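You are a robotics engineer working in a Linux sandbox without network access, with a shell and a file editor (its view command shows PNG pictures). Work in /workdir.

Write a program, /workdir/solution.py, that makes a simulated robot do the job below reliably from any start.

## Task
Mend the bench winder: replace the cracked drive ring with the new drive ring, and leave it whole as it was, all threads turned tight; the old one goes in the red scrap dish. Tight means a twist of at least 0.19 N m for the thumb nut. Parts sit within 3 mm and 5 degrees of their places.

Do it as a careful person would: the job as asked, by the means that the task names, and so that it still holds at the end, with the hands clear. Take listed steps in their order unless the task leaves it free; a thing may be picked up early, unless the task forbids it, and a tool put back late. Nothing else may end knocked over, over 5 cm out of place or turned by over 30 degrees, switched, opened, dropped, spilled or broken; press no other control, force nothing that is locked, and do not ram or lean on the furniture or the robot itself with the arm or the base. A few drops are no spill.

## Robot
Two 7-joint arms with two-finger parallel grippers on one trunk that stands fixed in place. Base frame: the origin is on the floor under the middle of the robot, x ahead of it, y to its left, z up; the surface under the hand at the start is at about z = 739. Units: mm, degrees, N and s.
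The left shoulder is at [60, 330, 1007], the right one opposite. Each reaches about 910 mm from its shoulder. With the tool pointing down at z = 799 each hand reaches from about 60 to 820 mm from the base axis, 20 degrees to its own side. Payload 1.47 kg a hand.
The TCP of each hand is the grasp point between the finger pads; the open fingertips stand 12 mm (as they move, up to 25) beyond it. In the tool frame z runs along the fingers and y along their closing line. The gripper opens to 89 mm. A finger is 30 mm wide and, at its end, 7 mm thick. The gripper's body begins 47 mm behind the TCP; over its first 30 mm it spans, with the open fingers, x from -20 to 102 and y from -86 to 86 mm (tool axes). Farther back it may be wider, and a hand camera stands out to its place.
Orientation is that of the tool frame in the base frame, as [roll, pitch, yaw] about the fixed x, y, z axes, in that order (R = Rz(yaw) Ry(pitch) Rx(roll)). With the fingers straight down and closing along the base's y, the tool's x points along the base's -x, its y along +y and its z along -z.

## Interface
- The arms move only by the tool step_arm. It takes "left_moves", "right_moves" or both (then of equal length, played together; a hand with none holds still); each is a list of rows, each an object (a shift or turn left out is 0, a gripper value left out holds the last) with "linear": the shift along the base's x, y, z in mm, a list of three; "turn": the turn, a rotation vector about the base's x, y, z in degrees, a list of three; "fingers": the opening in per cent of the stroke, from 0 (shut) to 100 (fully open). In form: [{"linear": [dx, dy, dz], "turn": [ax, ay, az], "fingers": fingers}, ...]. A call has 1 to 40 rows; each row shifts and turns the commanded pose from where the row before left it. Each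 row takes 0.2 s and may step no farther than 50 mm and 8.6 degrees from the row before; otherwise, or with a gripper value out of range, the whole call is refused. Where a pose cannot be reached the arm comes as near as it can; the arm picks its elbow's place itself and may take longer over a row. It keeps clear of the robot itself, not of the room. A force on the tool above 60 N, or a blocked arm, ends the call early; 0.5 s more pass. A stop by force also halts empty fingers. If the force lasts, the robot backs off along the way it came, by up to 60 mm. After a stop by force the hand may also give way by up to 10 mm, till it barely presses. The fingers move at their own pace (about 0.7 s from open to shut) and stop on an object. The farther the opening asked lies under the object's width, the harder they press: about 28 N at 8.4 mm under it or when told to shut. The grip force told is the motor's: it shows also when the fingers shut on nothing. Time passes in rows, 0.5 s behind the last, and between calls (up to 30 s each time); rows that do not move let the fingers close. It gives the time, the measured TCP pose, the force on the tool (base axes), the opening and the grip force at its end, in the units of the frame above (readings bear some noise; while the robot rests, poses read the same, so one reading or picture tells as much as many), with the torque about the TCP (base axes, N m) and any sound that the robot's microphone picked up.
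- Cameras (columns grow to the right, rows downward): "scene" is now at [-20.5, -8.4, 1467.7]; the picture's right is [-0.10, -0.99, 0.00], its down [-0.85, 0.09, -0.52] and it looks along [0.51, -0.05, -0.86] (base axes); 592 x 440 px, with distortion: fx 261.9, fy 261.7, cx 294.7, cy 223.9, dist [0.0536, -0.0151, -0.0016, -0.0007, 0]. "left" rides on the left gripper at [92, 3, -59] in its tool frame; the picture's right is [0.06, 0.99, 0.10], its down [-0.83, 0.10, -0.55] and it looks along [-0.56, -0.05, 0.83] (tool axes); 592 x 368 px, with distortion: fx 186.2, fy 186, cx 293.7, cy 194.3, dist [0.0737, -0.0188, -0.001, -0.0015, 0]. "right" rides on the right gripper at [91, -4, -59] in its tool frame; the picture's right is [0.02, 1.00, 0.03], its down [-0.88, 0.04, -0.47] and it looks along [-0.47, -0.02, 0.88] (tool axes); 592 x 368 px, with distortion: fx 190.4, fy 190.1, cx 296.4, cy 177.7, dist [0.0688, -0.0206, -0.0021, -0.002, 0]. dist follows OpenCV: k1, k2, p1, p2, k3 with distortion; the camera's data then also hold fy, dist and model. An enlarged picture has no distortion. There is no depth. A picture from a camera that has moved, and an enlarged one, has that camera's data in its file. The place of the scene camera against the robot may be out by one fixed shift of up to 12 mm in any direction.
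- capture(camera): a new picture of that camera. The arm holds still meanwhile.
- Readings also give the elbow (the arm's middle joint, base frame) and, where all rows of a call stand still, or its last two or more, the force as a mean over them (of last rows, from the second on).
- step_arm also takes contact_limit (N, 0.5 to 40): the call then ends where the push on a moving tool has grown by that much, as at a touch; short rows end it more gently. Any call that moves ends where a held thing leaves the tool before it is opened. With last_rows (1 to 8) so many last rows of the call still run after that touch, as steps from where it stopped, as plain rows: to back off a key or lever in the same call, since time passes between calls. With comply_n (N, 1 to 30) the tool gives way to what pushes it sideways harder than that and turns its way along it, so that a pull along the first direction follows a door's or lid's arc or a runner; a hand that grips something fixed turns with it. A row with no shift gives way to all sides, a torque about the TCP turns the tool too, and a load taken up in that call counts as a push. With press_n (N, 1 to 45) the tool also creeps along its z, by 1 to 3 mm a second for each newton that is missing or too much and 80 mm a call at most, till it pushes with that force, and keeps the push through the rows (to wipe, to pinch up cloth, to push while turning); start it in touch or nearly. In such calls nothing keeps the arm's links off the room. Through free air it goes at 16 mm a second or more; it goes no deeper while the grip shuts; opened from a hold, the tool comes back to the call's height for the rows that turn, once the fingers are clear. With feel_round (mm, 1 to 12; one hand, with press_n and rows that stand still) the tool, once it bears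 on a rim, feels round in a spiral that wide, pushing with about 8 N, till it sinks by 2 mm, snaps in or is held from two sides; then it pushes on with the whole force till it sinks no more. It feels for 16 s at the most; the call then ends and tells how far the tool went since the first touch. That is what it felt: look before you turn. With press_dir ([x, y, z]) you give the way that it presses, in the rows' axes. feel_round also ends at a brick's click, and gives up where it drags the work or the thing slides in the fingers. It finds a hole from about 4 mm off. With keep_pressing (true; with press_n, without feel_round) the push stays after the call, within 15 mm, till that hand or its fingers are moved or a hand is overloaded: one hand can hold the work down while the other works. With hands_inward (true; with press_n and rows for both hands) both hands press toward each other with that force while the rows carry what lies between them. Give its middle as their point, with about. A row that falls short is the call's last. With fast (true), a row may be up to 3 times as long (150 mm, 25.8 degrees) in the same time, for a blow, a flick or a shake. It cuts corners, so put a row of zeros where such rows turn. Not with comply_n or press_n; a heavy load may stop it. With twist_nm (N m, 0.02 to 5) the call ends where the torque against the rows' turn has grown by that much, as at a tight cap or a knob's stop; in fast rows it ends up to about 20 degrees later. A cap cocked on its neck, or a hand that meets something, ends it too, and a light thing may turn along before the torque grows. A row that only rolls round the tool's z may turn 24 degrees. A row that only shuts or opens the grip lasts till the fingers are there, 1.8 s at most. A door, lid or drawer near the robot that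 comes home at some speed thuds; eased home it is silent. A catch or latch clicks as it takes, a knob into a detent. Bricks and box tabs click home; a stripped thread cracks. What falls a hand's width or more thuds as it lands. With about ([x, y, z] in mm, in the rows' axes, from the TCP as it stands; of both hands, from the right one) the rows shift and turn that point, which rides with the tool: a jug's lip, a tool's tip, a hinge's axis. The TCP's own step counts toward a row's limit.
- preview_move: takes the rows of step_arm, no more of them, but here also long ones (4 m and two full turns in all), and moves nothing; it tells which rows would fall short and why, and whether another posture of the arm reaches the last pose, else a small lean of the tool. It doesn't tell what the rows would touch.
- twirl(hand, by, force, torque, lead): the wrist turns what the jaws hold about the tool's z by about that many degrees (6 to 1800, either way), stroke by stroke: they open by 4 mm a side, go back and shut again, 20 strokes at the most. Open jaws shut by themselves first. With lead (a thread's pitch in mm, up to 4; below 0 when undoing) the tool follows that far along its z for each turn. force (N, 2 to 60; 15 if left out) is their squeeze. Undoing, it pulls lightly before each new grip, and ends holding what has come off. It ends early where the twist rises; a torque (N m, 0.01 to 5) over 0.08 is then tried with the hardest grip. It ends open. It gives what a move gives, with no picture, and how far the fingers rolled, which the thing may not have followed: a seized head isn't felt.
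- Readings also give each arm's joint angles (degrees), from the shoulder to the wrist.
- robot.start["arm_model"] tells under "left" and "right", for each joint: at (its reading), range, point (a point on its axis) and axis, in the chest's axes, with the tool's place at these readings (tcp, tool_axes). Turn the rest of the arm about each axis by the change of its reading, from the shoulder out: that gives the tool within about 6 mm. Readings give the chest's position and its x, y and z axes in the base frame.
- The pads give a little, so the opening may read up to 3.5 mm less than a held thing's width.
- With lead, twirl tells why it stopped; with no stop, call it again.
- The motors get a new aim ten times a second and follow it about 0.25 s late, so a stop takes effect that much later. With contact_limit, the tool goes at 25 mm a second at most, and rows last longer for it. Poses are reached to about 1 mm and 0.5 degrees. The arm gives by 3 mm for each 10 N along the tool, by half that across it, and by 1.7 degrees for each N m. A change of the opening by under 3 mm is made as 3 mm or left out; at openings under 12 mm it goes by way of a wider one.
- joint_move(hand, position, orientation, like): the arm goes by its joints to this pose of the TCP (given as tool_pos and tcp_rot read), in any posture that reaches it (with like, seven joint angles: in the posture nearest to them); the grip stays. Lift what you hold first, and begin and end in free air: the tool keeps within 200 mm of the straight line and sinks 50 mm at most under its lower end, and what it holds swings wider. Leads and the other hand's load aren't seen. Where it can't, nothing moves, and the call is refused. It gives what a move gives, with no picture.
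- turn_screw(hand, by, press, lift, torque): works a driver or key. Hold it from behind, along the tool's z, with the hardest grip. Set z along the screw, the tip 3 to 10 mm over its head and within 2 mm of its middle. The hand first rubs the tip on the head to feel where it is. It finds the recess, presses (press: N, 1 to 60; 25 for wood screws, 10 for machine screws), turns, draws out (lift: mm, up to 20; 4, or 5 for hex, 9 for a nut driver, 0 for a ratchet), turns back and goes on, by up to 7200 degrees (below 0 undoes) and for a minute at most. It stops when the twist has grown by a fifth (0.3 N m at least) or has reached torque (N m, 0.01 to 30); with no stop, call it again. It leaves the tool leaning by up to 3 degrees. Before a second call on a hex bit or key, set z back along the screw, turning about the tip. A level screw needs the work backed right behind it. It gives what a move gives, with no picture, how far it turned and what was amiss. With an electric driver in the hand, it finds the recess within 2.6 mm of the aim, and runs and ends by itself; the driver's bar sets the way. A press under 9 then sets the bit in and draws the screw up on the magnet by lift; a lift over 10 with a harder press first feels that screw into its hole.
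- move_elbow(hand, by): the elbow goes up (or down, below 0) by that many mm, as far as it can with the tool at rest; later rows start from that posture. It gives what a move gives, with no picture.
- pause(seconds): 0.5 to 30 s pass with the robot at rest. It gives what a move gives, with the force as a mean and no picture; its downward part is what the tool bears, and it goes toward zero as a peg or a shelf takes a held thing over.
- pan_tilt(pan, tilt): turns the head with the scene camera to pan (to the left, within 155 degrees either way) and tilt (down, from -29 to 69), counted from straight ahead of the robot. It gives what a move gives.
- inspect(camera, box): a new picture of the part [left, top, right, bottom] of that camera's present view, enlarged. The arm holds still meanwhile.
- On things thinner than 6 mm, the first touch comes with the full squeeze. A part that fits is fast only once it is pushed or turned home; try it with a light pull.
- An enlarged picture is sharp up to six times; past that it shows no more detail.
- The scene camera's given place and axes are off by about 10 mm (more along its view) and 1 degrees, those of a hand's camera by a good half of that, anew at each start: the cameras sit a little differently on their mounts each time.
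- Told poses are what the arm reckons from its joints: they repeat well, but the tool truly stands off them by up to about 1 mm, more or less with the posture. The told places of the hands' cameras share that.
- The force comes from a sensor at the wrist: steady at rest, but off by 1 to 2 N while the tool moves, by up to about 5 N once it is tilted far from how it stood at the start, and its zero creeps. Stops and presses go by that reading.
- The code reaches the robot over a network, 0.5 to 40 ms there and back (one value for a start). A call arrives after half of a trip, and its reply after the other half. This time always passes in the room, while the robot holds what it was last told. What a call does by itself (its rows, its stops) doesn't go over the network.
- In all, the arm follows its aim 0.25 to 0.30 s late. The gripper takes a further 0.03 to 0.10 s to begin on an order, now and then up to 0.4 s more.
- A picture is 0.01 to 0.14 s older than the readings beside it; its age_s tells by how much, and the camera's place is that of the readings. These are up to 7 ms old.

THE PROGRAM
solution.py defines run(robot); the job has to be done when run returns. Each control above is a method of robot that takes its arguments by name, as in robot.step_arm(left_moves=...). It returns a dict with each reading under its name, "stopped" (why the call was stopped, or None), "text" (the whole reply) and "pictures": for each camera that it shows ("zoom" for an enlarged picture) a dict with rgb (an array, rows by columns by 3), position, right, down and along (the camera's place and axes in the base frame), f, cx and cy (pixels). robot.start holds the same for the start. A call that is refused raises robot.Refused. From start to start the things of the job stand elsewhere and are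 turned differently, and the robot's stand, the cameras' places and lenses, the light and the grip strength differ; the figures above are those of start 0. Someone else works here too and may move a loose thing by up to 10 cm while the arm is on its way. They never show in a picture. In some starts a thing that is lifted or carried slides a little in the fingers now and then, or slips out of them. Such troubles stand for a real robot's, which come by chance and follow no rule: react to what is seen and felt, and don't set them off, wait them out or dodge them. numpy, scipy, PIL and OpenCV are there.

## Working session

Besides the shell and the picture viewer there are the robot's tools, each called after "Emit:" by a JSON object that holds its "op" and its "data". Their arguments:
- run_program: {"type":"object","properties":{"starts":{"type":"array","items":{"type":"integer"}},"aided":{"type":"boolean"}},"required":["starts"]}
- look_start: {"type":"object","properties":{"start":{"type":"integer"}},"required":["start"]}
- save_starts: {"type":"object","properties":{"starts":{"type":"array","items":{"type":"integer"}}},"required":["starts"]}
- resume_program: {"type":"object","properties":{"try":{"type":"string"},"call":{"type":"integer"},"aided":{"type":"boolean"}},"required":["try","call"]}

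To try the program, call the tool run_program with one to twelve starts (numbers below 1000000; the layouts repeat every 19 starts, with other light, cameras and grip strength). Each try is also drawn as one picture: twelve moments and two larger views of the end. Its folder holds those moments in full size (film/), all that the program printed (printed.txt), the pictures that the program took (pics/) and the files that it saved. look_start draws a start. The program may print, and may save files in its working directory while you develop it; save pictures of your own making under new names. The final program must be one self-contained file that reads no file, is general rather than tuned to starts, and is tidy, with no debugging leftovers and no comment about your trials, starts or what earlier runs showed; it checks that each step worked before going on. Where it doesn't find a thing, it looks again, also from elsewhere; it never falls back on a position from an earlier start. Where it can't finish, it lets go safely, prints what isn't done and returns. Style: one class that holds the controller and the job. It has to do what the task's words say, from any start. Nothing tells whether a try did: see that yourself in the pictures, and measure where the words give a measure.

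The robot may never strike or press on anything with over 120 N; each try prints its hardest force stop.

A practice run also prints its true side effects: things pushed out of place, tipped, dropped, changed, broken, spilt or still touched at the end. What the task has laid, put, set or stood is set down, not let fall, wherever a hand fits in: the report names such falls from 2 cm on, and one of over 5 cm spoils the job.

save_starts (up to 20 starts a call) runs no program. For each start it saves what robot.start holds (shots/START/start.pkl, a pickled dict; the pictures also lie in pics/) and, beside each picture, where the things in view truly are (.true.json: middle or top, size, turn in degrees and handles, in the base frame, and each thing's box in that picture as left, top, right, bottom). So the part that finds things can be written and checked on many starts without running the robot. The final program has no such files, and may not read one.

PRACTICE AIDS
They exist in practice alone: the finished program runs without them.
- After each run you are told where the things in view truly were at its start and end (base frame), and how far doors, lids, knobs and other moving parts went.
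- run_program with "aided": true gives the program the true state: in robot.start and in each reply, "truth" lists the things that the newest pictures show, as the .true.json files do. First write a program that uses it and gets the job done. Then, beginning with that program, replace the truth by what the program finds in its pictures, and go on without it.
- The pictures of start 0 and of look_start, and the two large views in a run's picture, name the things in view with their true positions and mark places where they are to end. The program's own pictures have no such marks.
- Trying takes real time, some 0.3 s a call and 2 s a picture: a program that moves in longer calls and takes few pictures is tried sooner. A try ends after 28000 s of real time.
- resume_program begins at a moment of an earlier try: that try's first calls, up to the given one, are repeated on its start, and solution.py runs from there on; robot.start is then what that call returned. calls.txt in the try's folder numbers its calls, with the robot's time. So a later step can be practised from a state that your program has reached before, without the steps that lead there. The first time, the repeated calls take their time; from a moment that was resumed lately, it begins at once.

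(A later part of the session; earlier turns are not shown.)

View /workdir/my/scenes0.png

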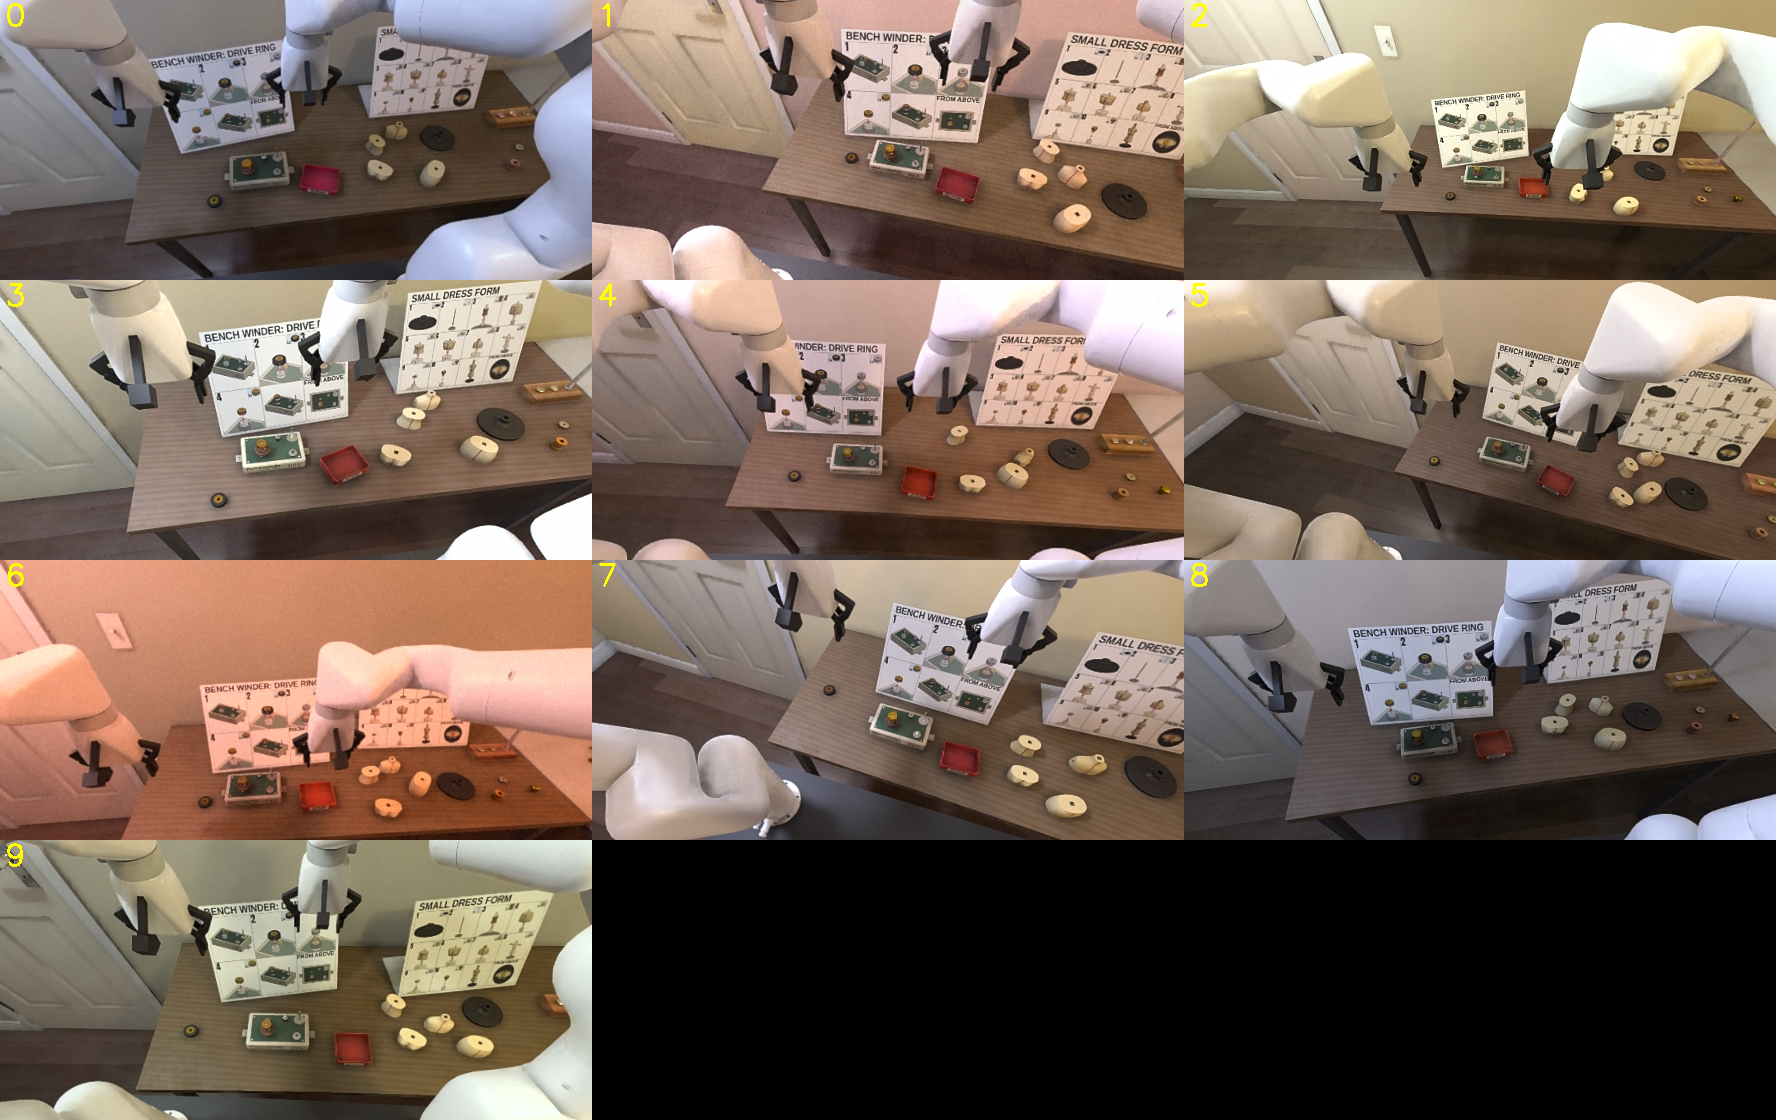

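View /workdir/my/scenes1.png

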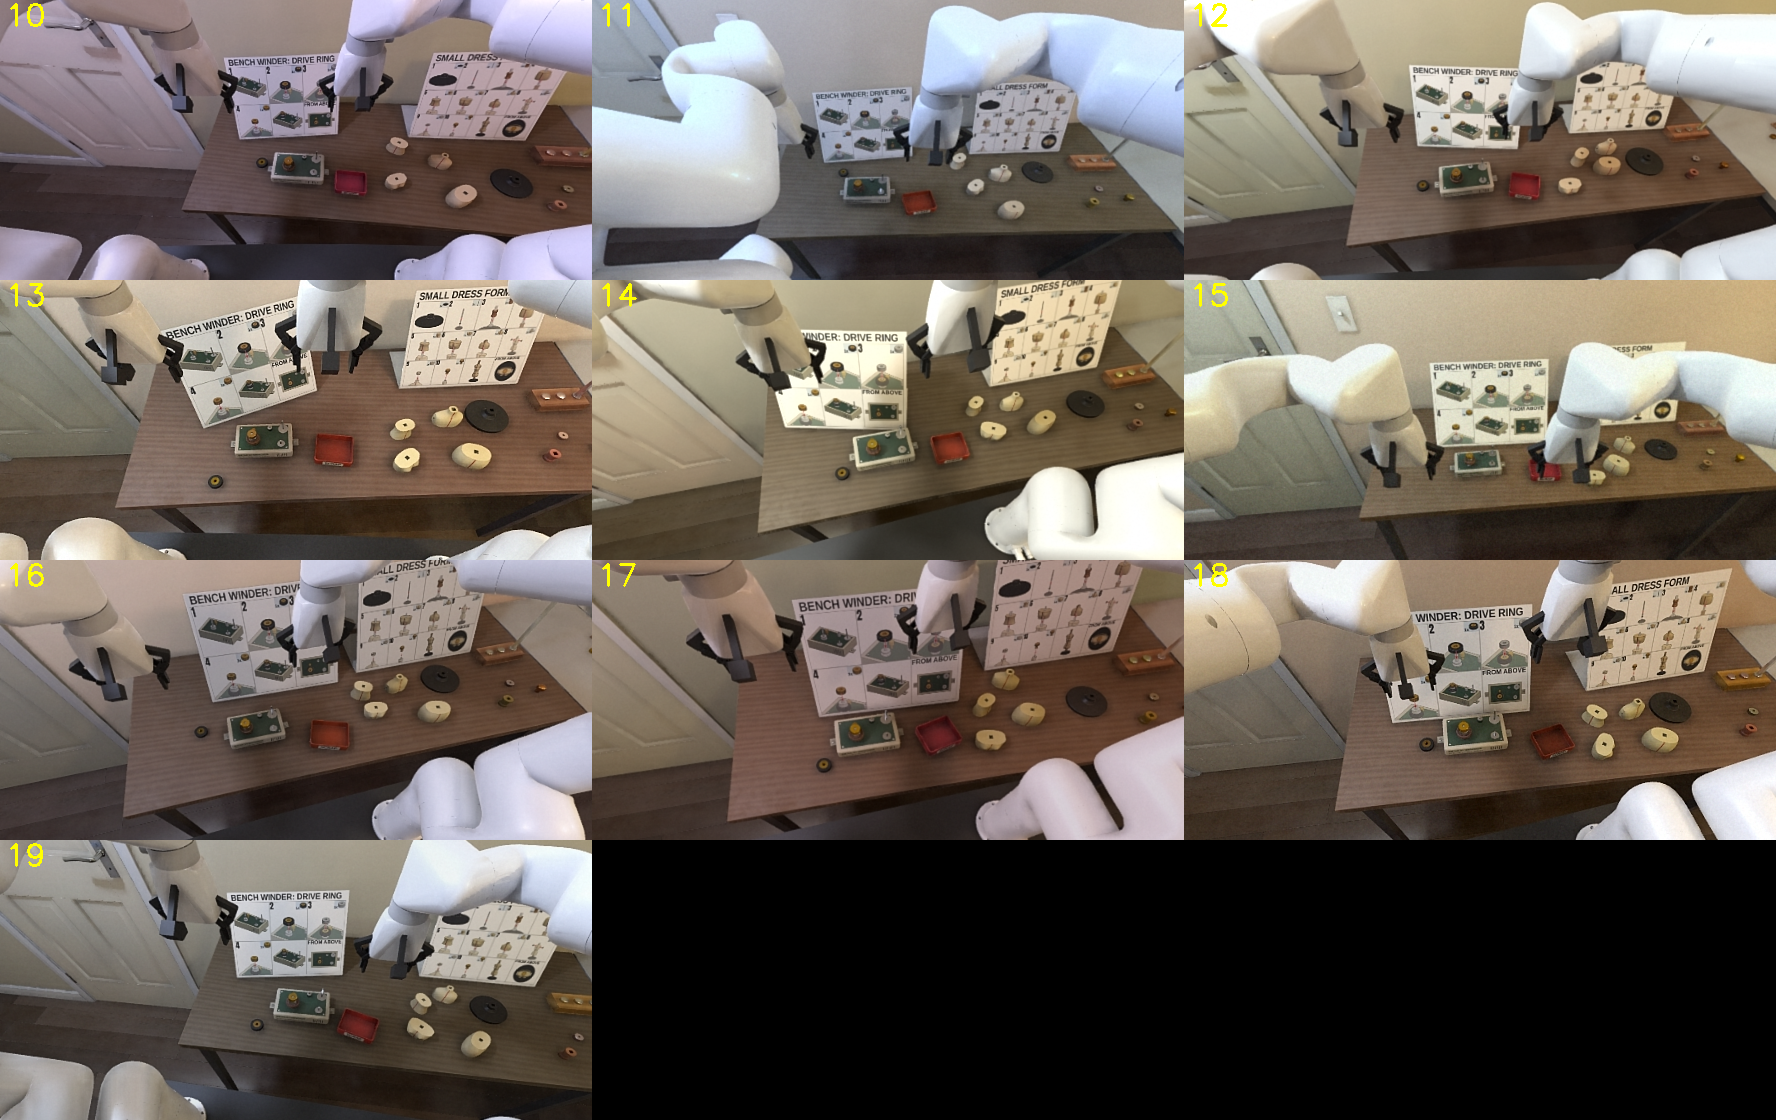

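```bash
cd /workdir; cat > solution.py <<'E'
import numpy as np, pickle
from scipy.spatial.transform import Rotation as Ro
def proj(p,P):
    d=np.array(P)-p['position']; z=d@p['along']
    return np.array([p['cx']+p['f']*(d@p['right'])/z, p['cy']+p['f']*(d@p['down'])/z])
def run(robot):
    s=robot.start
    T={t['name']:t for t in s['truth']}
    print(s['truth'])
    st={'r':s}
    def go(p,f=None):
        d=np.array(p,float)-st['r']['left_tool_pos']; n=int(np.ceil(np.linalg.norm(d)/30))
        st['r']=robot.step_arm(left_moves=[{'linear':list(d/n)}]*n); return st['r']
    def zoom(cam,P,h):
        p=st['r']['pictures'][cam]
        u,v=proj(p,P)
        r=robot.inspect(camera=cam,box=[int(u-h),int(v-h*.62),int(u+h),int(v+h*.62)])
        print({k:(v if k!='rgb' else v.shape) for k,v in r['pictures']['zoom'].items()}, r.keys())
    r=robot.inspect(camera='scene',box=T['leaflet']['box'])
    c=np.array(T['clamp collar']['centre'])
    zoom('scene',c,50)
    r=go(c+[0,0,100]); print(r['text']); print(r.keys(), r['pictures'].keys())
    zoom('left',c,50)
    r=go(c+[0,0,45])
    zoom('left',c,60)
    r=go(c+[-60,0,45])
    zoom('left',c,60)
    r=go(c+[70,0,60])
    zoom('left',c,60)
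    n=np.array(T['new drive ring']['centre'])
    r=go(n+[0,0,150])
    r=go(n+[0,0,45])
    zoom('left',n,60)
    r=go(n+[70,0,45])
    zoom('left',n,60)
E
```

```text
(no output)
```

Emit:
{"op": "run_program", "data": {"starts": [19], "aided": true}}

```text
start 19: the program crashed; ended at 0 s after 0 calls; force stops 0; side effects: none; picture: runs/002_start19/film.png
truly, at the start (base frame, mm): new drive ring middle [389.0, 197.0, 746.0], turned 134.0 degrees; clamp collar middle [466.0, 86.0, 808.0], turned -88.0 degrees; thumb nut middle [466.0, 86.0, 820.0], turned -88.0 degrees; cracked drive ring middle [466.0, 86.0, 795.0], turned -88.0 degrees; red scrap dish top [430.0, -136.0, 743.0], turned -105.0 degrees; scrap dish middle [430.0, -136.0, 754.0], turned -105.0 degrees; bust section middle [440.0, -330.0, 757.0], turned -127.0 degrees; waist section middle [551.0, -349.0, 760.0], turned -151.0 degrees; shoulder section middle [605.0, -438.0, 766.0], turned -109.0 degrees; leaflet middle [714.0, 138.0, 867.0], turned -80.0 degrees; hip section middle [414.0, -496.0, 763.0], turned -35.0 degrees
truly, at the end (base frame, mm): new drive ring middle [389.0, 197.0, 746.0], turned 134.0 degrees; clamp collar middle [466.0, 86.0, 808.0], turned -88.0 degrees; thumb nut middle [466.0, 86.0, 820.0], turned -88.0 degrees; cracked drive ring middle [466.0, 86.0, 795.0], turned -88.0 degrees; red scrap dish top [430.0, -136.0, 743.0], turned -105.0 degrees; scrap dish middle [430.0, -136.0, 754.0], turned -105.0 degrees; bust section middle [440.0, -330.0, 757.0], turned -127.0 degrees; waist section middle [551.0, -349.0, 760.0], turned -151.0 degrees; shoulder section middle [605.0, -438.0, 766.0], turned -109.0 degrees; leaflet middle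 [714.0, 138.0, 867.0], turned -80.0 degrees; hip section middle [414.0, -496.0, 763.0], turned -35.0 degrees
[{'name': 'new drive ring', 'centre': [389.0, 197.0, 746.0], 'size': [44.0, 44.0, 13.0], 'yaw': 134.0, 'tilt': 0, 'foot_top_z': [739.0, 752.0]}, {'name': 'clamp collar', 'centre': [466.0, 86.0, 808.0], 'size': [29.0, 29.0, 11.0], 'yaw': -88.0, 'tilt': 0, 'foot_top_z': [802.0, 814.0]}, {'name': 'thumb nut', 'centre': [466.0, 86.0, 820.0], 'size': [28.0, 28.0, 12.0], 'yaw': -88.0, 'tilt': 0, 'foot_top_z': [814.0, 826.0]}, {'name': 'cracked drive ring', 'centre': [466.0, 86.0, 795.0], 'size': [44.0, 44.0, 13.0], 'yaw': -88.0, 'tilt': 0, 'foot_top_z': [789.0, 802.0]}, {'name': 'red scrap dish', 'top': [430.0, -136.0, 743.0], 'size': [106.0, 78.0], 'yaw': -105.0}, {'name': 'scrap dish', 'centre': [430.0, -136.0, 754.0], 'size': [117.0, 88.0, 30.0], 'yaw': -105.0, 'tilt': 0, 'foot_top_z': [739.0, 769.0]}, {'name': 'bust section', 'centre': [440.0, -330.0, 757.0], 'size': [78.0, 54.0, 36.0], 'yaw': -127.0, 'tilt': 0, 'foot_top_z': [739.0, 775.0]}, {'name': 'waist section', 'centre': [551.0, -349.0, 760.0], 'size': [66.0, 45.0, 41.0], 'yaw': -151.0, 'tilt': 0, 'foot_top_z': [739.0, 780.0]}, {'name': 'shoulder section', 'centre': [605.0, -438.0, 766.0], 'size': [71.0, 43.0, 54.0], 'yaw': -109.0, 'tilt': 0, 'foot_top_z': [739.0, 793.0]}, {'name': 'leaflet', 'centre': [714.0, 138.0, 867.0], 'size': [404.0, 185.0, 255.0], 'yaw': -80.0, 'tilt': 0, 'foot_top_z': [739.0, 994.0]}, {'name': 'hip section', 'centre': [414.0, -496.0, 763.0], 'size': [83.0, 56.0, 48.0], 'yaw': -35.0, 'tilt': 0, 'foot_top_z': [739.0, 787.0]}]
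Traceback (most recent call last):
  File "solution.py", line 19, in run
    r=robot.inspect(camera='scene',box=T['leaflet']['box'])
                                       ~~~~~~~~~~~~^^^^^^^
KeyError: 'box'
```

```bash
cd /workdir; sed -i "s/box=T\['leaflet'\]\['box'\]/box=[220,80,356,182]/" solution.py
```

```text
(no output)
```

Emit:
{"op": "run_program", "data": {"starts": [19], "aided": true}}

```text
start 19: the program crashed; ended at 3 s after 3 calls; force stops 0; side effects: none; picture: runs/003_start19/film.png
truly, at the start (base frame, mm): new drive ring middle [389.0, 197.0, 746.0], turned 134.0 degrees; clamp collar middle [466.0, 86.0, 808.0], turned -88.0 degrees; thumb nut middle [466.0, 86.0, 820.0], turned -88.0 degrees; cracked drive ring middle [466.0, 86.0, 795.0], turned -88.0 degrees; red scrap dish top [430.0, -136.0, 743.0], turned -105.0 degrees; scrap dish middle [430.0, -136.0, 754.0], turned -105.0 degrees; bust section middle [440.0, -330.0, 757.0], turned -127.0 degrees; waist section middle [551.0, -349.0, 760.0], turned -151.0 degrees; shoulder section middle [605.0, -438.0, 766.0], turned -109.0 degrees; leaflet middle [714.0, 138.0, 867.0], turned -80.0 degrees; hip section middle [414.0, -496.0, 763.0], turned -35.0 degrees
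truly, at the end (base frame, mm): new drive ring middle [389.0, 197.0, 746.0], turned 134.0 degrees; clamp collar middle [466.0, 86.0, 808.0], turned -88.0 degrees; thumb nut middle [466.0, 86.0, 820.0], turned -88.0 degrees; cracked drive ring middle [466.0, 86.0, 795.0], turned -88.0 degrees; red scrap dish top [430.0, -136.0, 743.0], turned -105.0 degrees; leaflet middle [714.0, 138.0, 867.0], turned -80.0 degrees; scrap dish middle [430.0, -136.0, 754.0], turned -105.0 degrees; bust section middle [440.0, -330.0, 757.0], turned -127.0 degrees; waist section middle [551.0, -349.0, 760.0], turned -151.0 degrees; shoulder section middle [605.0, -438.0, 766.0], turned -109.0 degrees; hip section middle [414.0, -496.0, 763.0], turned -35.0 degrees
z': [739.0, 780.0]}, {'name': 'shoulder section', 'centre': [605.0, -438.0, 766.0], 'size': [71.0, 43.0, 54.0], 'yaw': -109.0, 'tilt': 0, 'foot_top_z': [739.0, 793.0]}, {'name': 'leaflet', 'centre': [714.0, 138.0, 867.0], 'size': [404.0, 185.0, 255.0], 'yaw': -80.0, 'tilt': 0, 'foot_top_z': [739.0, 994.0]}, {'name': 'hip section', 'centre': [414.0, -496.0, 763.0], 'size': [83.0, 56.0, 48.0], 'yaw': -35.0, 'tilt': 0, 'foot_top_z': [739.0, 787.0]}]
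{'position': array([ -19.6,   12.4, 1469.1]), 'right': array([ 0.1485, -0.9889,  0.    ]), 'down': array([-0.8379, -0.1259, -0.5311]), 'along': array([ 0.5252,  0.0789, -0.8473]), 'f': 1504.9, 'cx': 298.9, 'cy': 344.8, 'age_s': 0.098, 'rgb': (444, 592, 3)} dict_keys(['stopped', 'text', '5.92 times; it has an f, cx and cy of its own', 'truth', 'pictures'])
time_s: 2.6
left_tool_pos: [466.8, 86.9, 908.2]
left_tcp_rot: [179.9, -0.1, -180.0]
left_ft_force: [0.0, 0.0, 0.2]
left_moment: [0.0, -0.02, 0.0]
left_finger_gap: 88.8
left_finger_force: 0.0
left_joint angles: [80.6, 7.4, -51.1, 121.4, 7.0, 54.3, -154.3]
left_elbow: [112.1, 267.1, 1293.2]
right_tool_pos: [440.6, -142.5, 1018.2]
right_tcp_rot: [180.0, 0.0, 179.9]
right_ft_force: [-0.1, -0.1, -0.2]
right_moment: [0.02, -0.01, 0.0]
right_finger_gap: 88.8
right_finger_force: 0.1
right_joint angles: [65.1, -12.8, -35.5, 119.4, -7.8, 71.3, -147.1]
right_elbow: [77.8, -364.0, 1302.0]
left joints allow a turn about the tool's z of: [20.0, -360.0]
chest position: [0.1, -0.0, 1007.1]
chest axes: [[1.0, 0.0, 0.0], [0.0, 1.0, 0.0], [0.0, 0.0, 1.0]]
head pan, tilt: [8.5, 57.9]
dict_keys(['stopped', 'text', 'time_s', 'left_tool_pos', 'left_tcp_rot', 'left_ft_force', 'left_moment', 'left_finger_gap', 'left_finger_force', 'left_joint angles', 'left_elbow', 'right_tool_pos', 'right_tcp_rot', 'right_ft_force', 'right_moment', 'right_finger_gap', 'right_finger_force', 'right_joint angles', 'right_elbow', "left joints allow a turn about the tool's z of", 'chest position', 'chest axes', 'head pan, tilt', 'truth', 'pictures']) dict_keys([])
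Traceback (most recent call last):
  File "solution.py", line 23, in run
    zoom('left',c,50)
    ~~~~^^^^^^^^^^^^^
  File "solution.py", line 15, in zoom
    p=st['r']['pictures'][cam]
      ~~~~~~~~~~~~~~~~~~~^^^^^
KeyError: 'left'
```

```bash
cd /workdir; sed -i "s/p=st\['r'\]\['pictures'\]\[cam\]/p=robot.capture(camera=cam)['pictures'][cam]/; s/    print(s\['truth'\])//; s/^        print({k.*$//; s/print(r\['text'\]); print(r.keys(), r\['pictures'\].keys())//" solution.py
```

```text
(no output)
```

Emit:
{"op": "run_program", "data": {"starts": [19], "aided": true}}

```text
start 19: the program ran to its end; ended at 11 s after 22 calls; force stops 0; side effects: none; picture: runs/004_start19/film.png
truly, at the start (base frame, mm): new drive ring middle [389.0, 197.0, 746.0], turned 134.0 degrees; clamp collar middle [466.0, 86.0, 808.0], turned -88.0 degrees; thumb nut middle [466.0, 86.0, 820.0], turned -88.0 degrees; cracked drive ring middle [466.0, 86.0, 795.0], turned -88.0 degrees; red scrap dish top [430.0, -136.0, 743.0], turned -105.0 degrees; scrap dish middle [430.0, -136.0, 754.0], turned -105.0 degrees; bust section middle [440.0, -330.0, 757.0], turned -127.0 degrees; waist section middle [551.0, -349.0, 760.0], turned -151.0 degrees; shoulder section middle [605.0, -438.0, 766.0], turned -109.0 degrees; leaflet middle [714.0, 138.0, 867.0], turned -80.0 degrees; hip section middle [414.0, -496.0, 763.0], turned -35.0 degrees
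truly, at the end (base frame, mm): new drive ring middle [389.0, 197.0, 746.0], turned 134.0 degrees; clamp collar middle [466.0, 86.0, 808.0], turned -88.0 degrees; thumb nut middle [466.0, 86.0, 820.0], turned -88.0 degrees; cracked drive ring middle [466.0, 86.0, 795.0], turned -88.0 degrees; red scrap dish top [430.0, -136.0, 743.0], turned -105.0 degrees; leaflet middle [714.0, 138.0, 867.0], turned -80.0 degrees; scrap dish middle [430.0, -136.0, 754.0], turned -105.0 degrees; bust section middle [440.0, -330.0, 757.0], turned -127.0 degrees; waist section middle [551.0, -349.0, 760.0], turned -151.0 degrees; shoulder section middle [605.0, -438.0, 766.0], turned -109.0 degrees; hip section middle [414.0, -496.0, 763.0], turned -35.0 degrees
```

```bash
cd /workdir; ls runs/004*/ runs/004*/pics; cat runs/004*/calls.txt | cut -c1-200
```

```text
runs/004_start19/:
calls.txt
film
film.png
pics
printed.txt
solution.py

runs/004_start19/pics:
000_left.json
000_left.png
000_right.json
000_right.png
000_scene.json
000_scene.png
001_zoom.json
001_zoom.png
002_scene.json
002_scene.png
003_zoom.json
003_zoom.png
005_left.json
005_left.png
006_zoom.json
006_zoom.png
008_left.json
008_left.png
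009_zoom.json
009_zoom.png
011_left.json
011_left.png
012_zoom.json
012_zoom.png
015_left.json
015_left.png
016_zoom.json
016_zoom.png
019_left.json
019_left.png
020_zoom.json
020_zoom.png
022_left.json
022_left.png
023_zoom.json
023_zoom.png
1 0.1 s inspect
2 0.1 s capture
3 0.1 s inspect
4 2.7 s step_arm
5 2.7 s capture
6 2.7 s inspect
7 3.6 s step_arm
8 3.6 s capture
9 3.7 s inspect
10 4.8 s step_arm
11 4.8 s capture
12 4.8 s inspect
13 6.4 s step_arm
14 6.4 s capture
15 6.4 s inspect
16 8.4 s step_arm
17 9.8 s step_arm
18 9.8 s capture
19 9.8 s inspect
20 11.1 s step_arm
21 11.1 s capture
22 11.1 s inspect
```

```bash
cd /workdir; cat > my/mont.py <<'E'
import sys,cv2,numpy as np,os
def mont(files,out,cols=3,W=592,H=None):
    ims=[]
    for f in files:
        im=cv2.imread(f) if isinstance(f,str) else f
        s=W/im.shape[1]; im=cv2.resize(im,None,fx=s,fy=s,interpolation=cv2.INTER_AREA if s<1 else cv2.INTER_CUBIC)
        if isinstance(f,str): cv2.putText(im,f.split('/')[1][-9:]+' '+os.path.basename(f)[:-4],(3,14),0,.5,(0,255,255),1)
        ims.append(im)
    H=max(i.shape[0] for i in ims); W=max(i.shape[1] for i in ims)
    ims=[cv2.copyMakeBorder(i,0,H-i.shape[0],0,W-i.shape[1],0) for i in ims]
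    while len(ims)%cols: ims.append(ims[0]*0)
    cv2.imwrite(out,np.vstack([np.hstack(ims[i:i+cols]) for i in range(0,len(ims),cols)]))
if __name__=='__main__':
    mont(sys.argv[4:],sys.argv[1],int(sys.argv[2]),int(sys.argv[3]))
E
P=runs/004_start19/pics; python3 my/mont.py my/a.png 3 592 $P/003_zoom.png $P/005_left.png $P/006_zoom.png $P/008_left.png $P/009_zoom.png $P/012_zoom.png $P/016_zoom.png $P/020_zoom.png $P/023_zoom.png; python3 my/mont.py my/b.png 1 1100 $P/001_zoom.png
```

```text
(no output)
```

View /workdir/my/a.png

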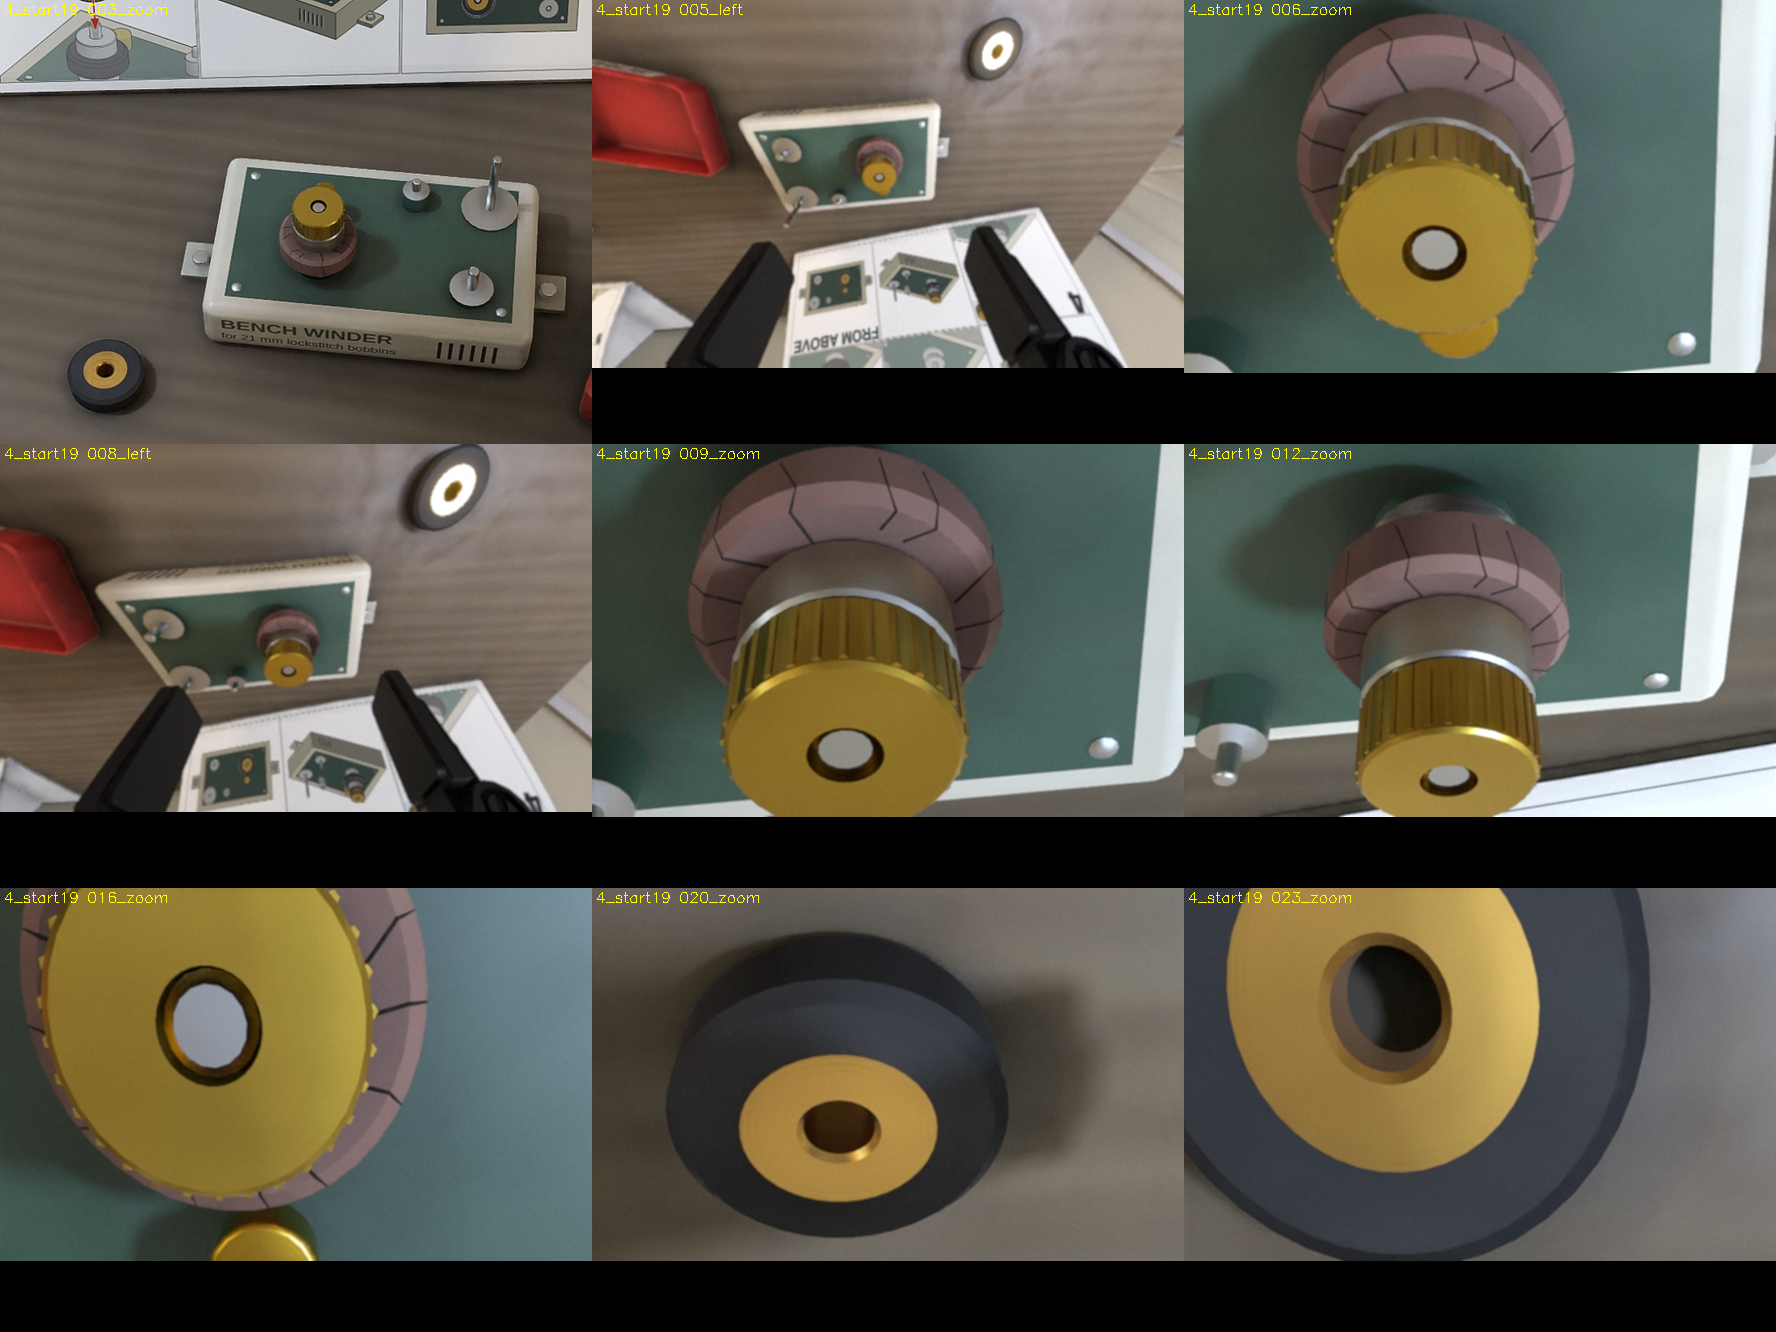

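View /workdir/my/b.png

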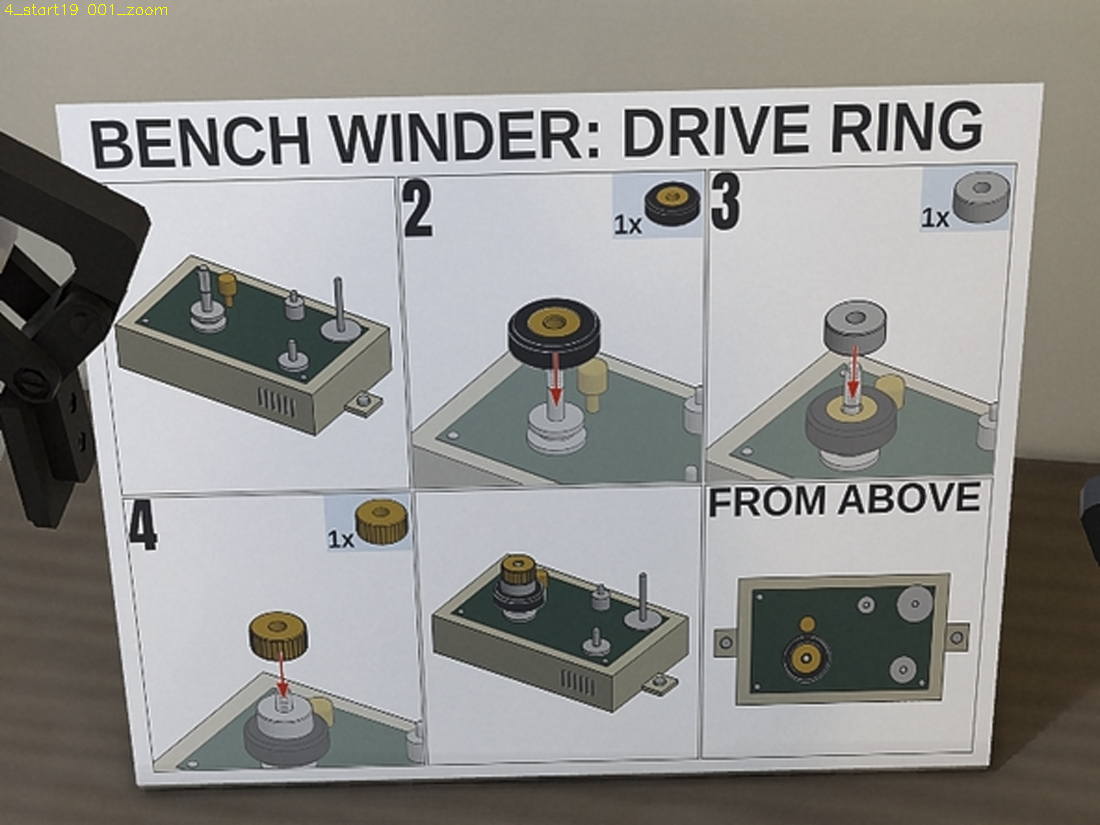

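```bash
cd /workdir; cat > my/exp_base.py <<'E'
import numpy as np, pickle
from scipy.spatial.transform import Rotation as Ro
class X:
    def __init__(s,robot):
        s.robot=robot; s.r=robot.start; s.log=open('log.txt','w'); s.T={}; s.h='left'; s.upd(s.r,'start')
    def upd(s,r,what):
        if 'left_tool_pos' in r: s.r=r
        for t in r.get('truth',[]): s.T[t['name']]=t
        h=s.h
        skip=('time_s','left_','right_','chest','head pan')
        extra=[l for l in r['text'].split('\n') if not l.startswith(skip)]
        if 'left_tool_pos' in r:
            print(what,'t',r['time_s'],r[h+'_tool_pos'],r[h+'_tcp_rot'],'F',r[h+'_ft_force'],'M',r[h+'_moment'],'gap',r[h+'_finger_gap'],r[h+'_finger_force'],'q7',r[h+'_joint angles'][6],'STOP' if r['stopped'] else '',extra,file=s.log,flush=True)
        return r
    def say(s,*a): print(*a,file=s.log,flush=True)
    def truth(s,*names):
        s.upd(s.robot.capture(camera=s.h),'cap')
        for n in names: 
            t=s.T[n]; s.say('   TRUE',n,t['centre'],t['yaw'],t['tilt'],t['foot_top_z'])
    @property
    def p(s): return np.array(s.r[s.h+'_tool_pos'])
    @property
    def R(s): return Ro.from_euler('xyz',s.r[s.h+'_tcp_rot'],degrees=True)
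    def step(s,rows,what='step',**k): return s.upd(s.robot.step_arm(**{s.h+'_moves':rows},**k),what)
    def go(s,p,yaw=None,f=None,v=30,R=None,**k):
        d=np.array(p,float)-s.p
        if yaw is not None: R=Ro.from_euler('xyz',[180,0,180+yaw],degrees=True)
        w=np.zeros(3) if R is None else (R*s.R.inv()).as_rotvec(degrees=True)
        n=int(max(1,np.ceil(np.linalg.norm(d)/v),np.ceil(np.linalg.norm(w)/8)))
        row={'linear':list(d/n),'turn':list(w/n)}
        if f is not None: row['fingers']=f/.888
        return s.step([row]*n,f'go {np.round(p,1)} {yaw}',**k)
    def grip(s,f): return s.step([{'fingers':f/.888}],f'grip {f}')
    def twirl(s,**k): return s.upd(s.robot.twirl(hand=s.h,**k),f'twirl {k}')
    def zoom(s,box): return s.upd(s.robot.inspect(camera=s.h,box=box),'zoom')
E
cat my/exp_base.py - > solution.py <<'E'
def run(robot):
    x=X(robot)
    n=x.T['thumb nut']; c=np.array(n['centre']); c[2]=n['foot_top_z'][1]
    tz=x.T['new drive ring']['foot_top_z'][0]
    # finger length against the opening
    a=np.array([c[0]-110,c[1],tz])
    x.go(a+[0,0,150],30)
    for f in (88,70,56,42,27,0):
        x.go(a+[0,0,32],30); x.grip(f)
        x.go(a+[0,0,5],30,v=2,contact_limit=3)
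        x.upd(robot.pause(seconds=.5),'pause')
    x.go(a+[0,0,150],30)
    x.go(c+[0,0,60],30)
    x.go(c+[0,0,32],30);x.go(c+[0,0,32],30);x.go(c+[0,0,32],30)
    x.go(c+[0,0,15],30,v=1,contact_limit=3)
    z=x.p[2]
    x.go([c[0],c[1],z+10],30); x.grip(44)
    x.go([c[0],c[1],z-10],30);x.go([c[0],c[1],z-10],30)
    x.truth('thumb nut')
    x.zoom([200,190,400,330])
    x.grip(20); x.upd(robot.pause(seconds=.5),'pause')
    x.zoom([200,190,400,330])
    for i in range(4):
        r=x.twirl(by=-360,lead=-1.25,force=20)
        x.truth('thumb nut','clamp collar')
        if r['left_finger_force']>3: break
E
```

```text
(no output)
```

Emit:
{"op": "run_program", "data": {"starts": [19], "aided": true}}

```text
start 19: the program ran to its end; ended at 187 s after 48 calls; force stops 0; side effects: the hand isn't clear of bw nut; bw nut was turned back after it was tightened; picture: runs/005_start19/film.png
truly, at the start (base frame, mm): new drive ring middle [389.0, 197.0, 746.0], turned 134.0 degrees; clamp collar middle [466.0, 86.0, 808.0], turned -88.0 degrees; thumb nut middle [466.0, 86.0, 820.0], turned -88.0 degrees; cracked drive ring middle [466.0, 86.0, 795.0], turned -88.0 degrees; red scrap dish top [430.0, -136.0, 743.0], turned -105.0 degrees; scrap dish middle [430.0, -136.0, 754.0], turned -105.0 degrees; bust section middle [440.0, -330.0, 757.0], turned -127.0 degrees; waist section middle [551.0, -349.0, 760.0], turned -151.0 degrees; shoulder section middle [605.0, -438.0, 766.0], turned -109.0 degrees; leaflet middle [714.0, 138.0, 867.0], turned -80.0 degrees; hip section middle [414.0, -496.0, 763.0], turned -35.0 degrees
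truly, at the end (base frame, mm): new drive ring middle [389.0, 197.0, 746.0], turned 134.0 degrees; clamp collar middle [466.0, 86.0, 808.0], turned -88.0 degrees; thumb nut middle [466.0, 86.0, 825.0], turned -96.0 degrees; cracked drive ring middle [466.0, 86.0, 796.0], turned -88.0 degrees; red scrap dish top [430.0, -136.0, 743.0], turned -105.0 degrees; scrap dish middle [430.0, -136.0, 754.0], turned -105.0 degrees; leaflet middle [714.0, 138.0, 867.0], turned -80.0 degrees; bust section middle [440.0, -330.0, 757.0], turned -127.0 degrees; waist section middle [551.0, -349.0, 760.0], turned -151.0 degrees; shoulder section middle [605.0, -438.0, 766.0], turned -109.0 degrees; hip section middle [414.0, -496.0, 763.0], turned -35.0 degrees
```

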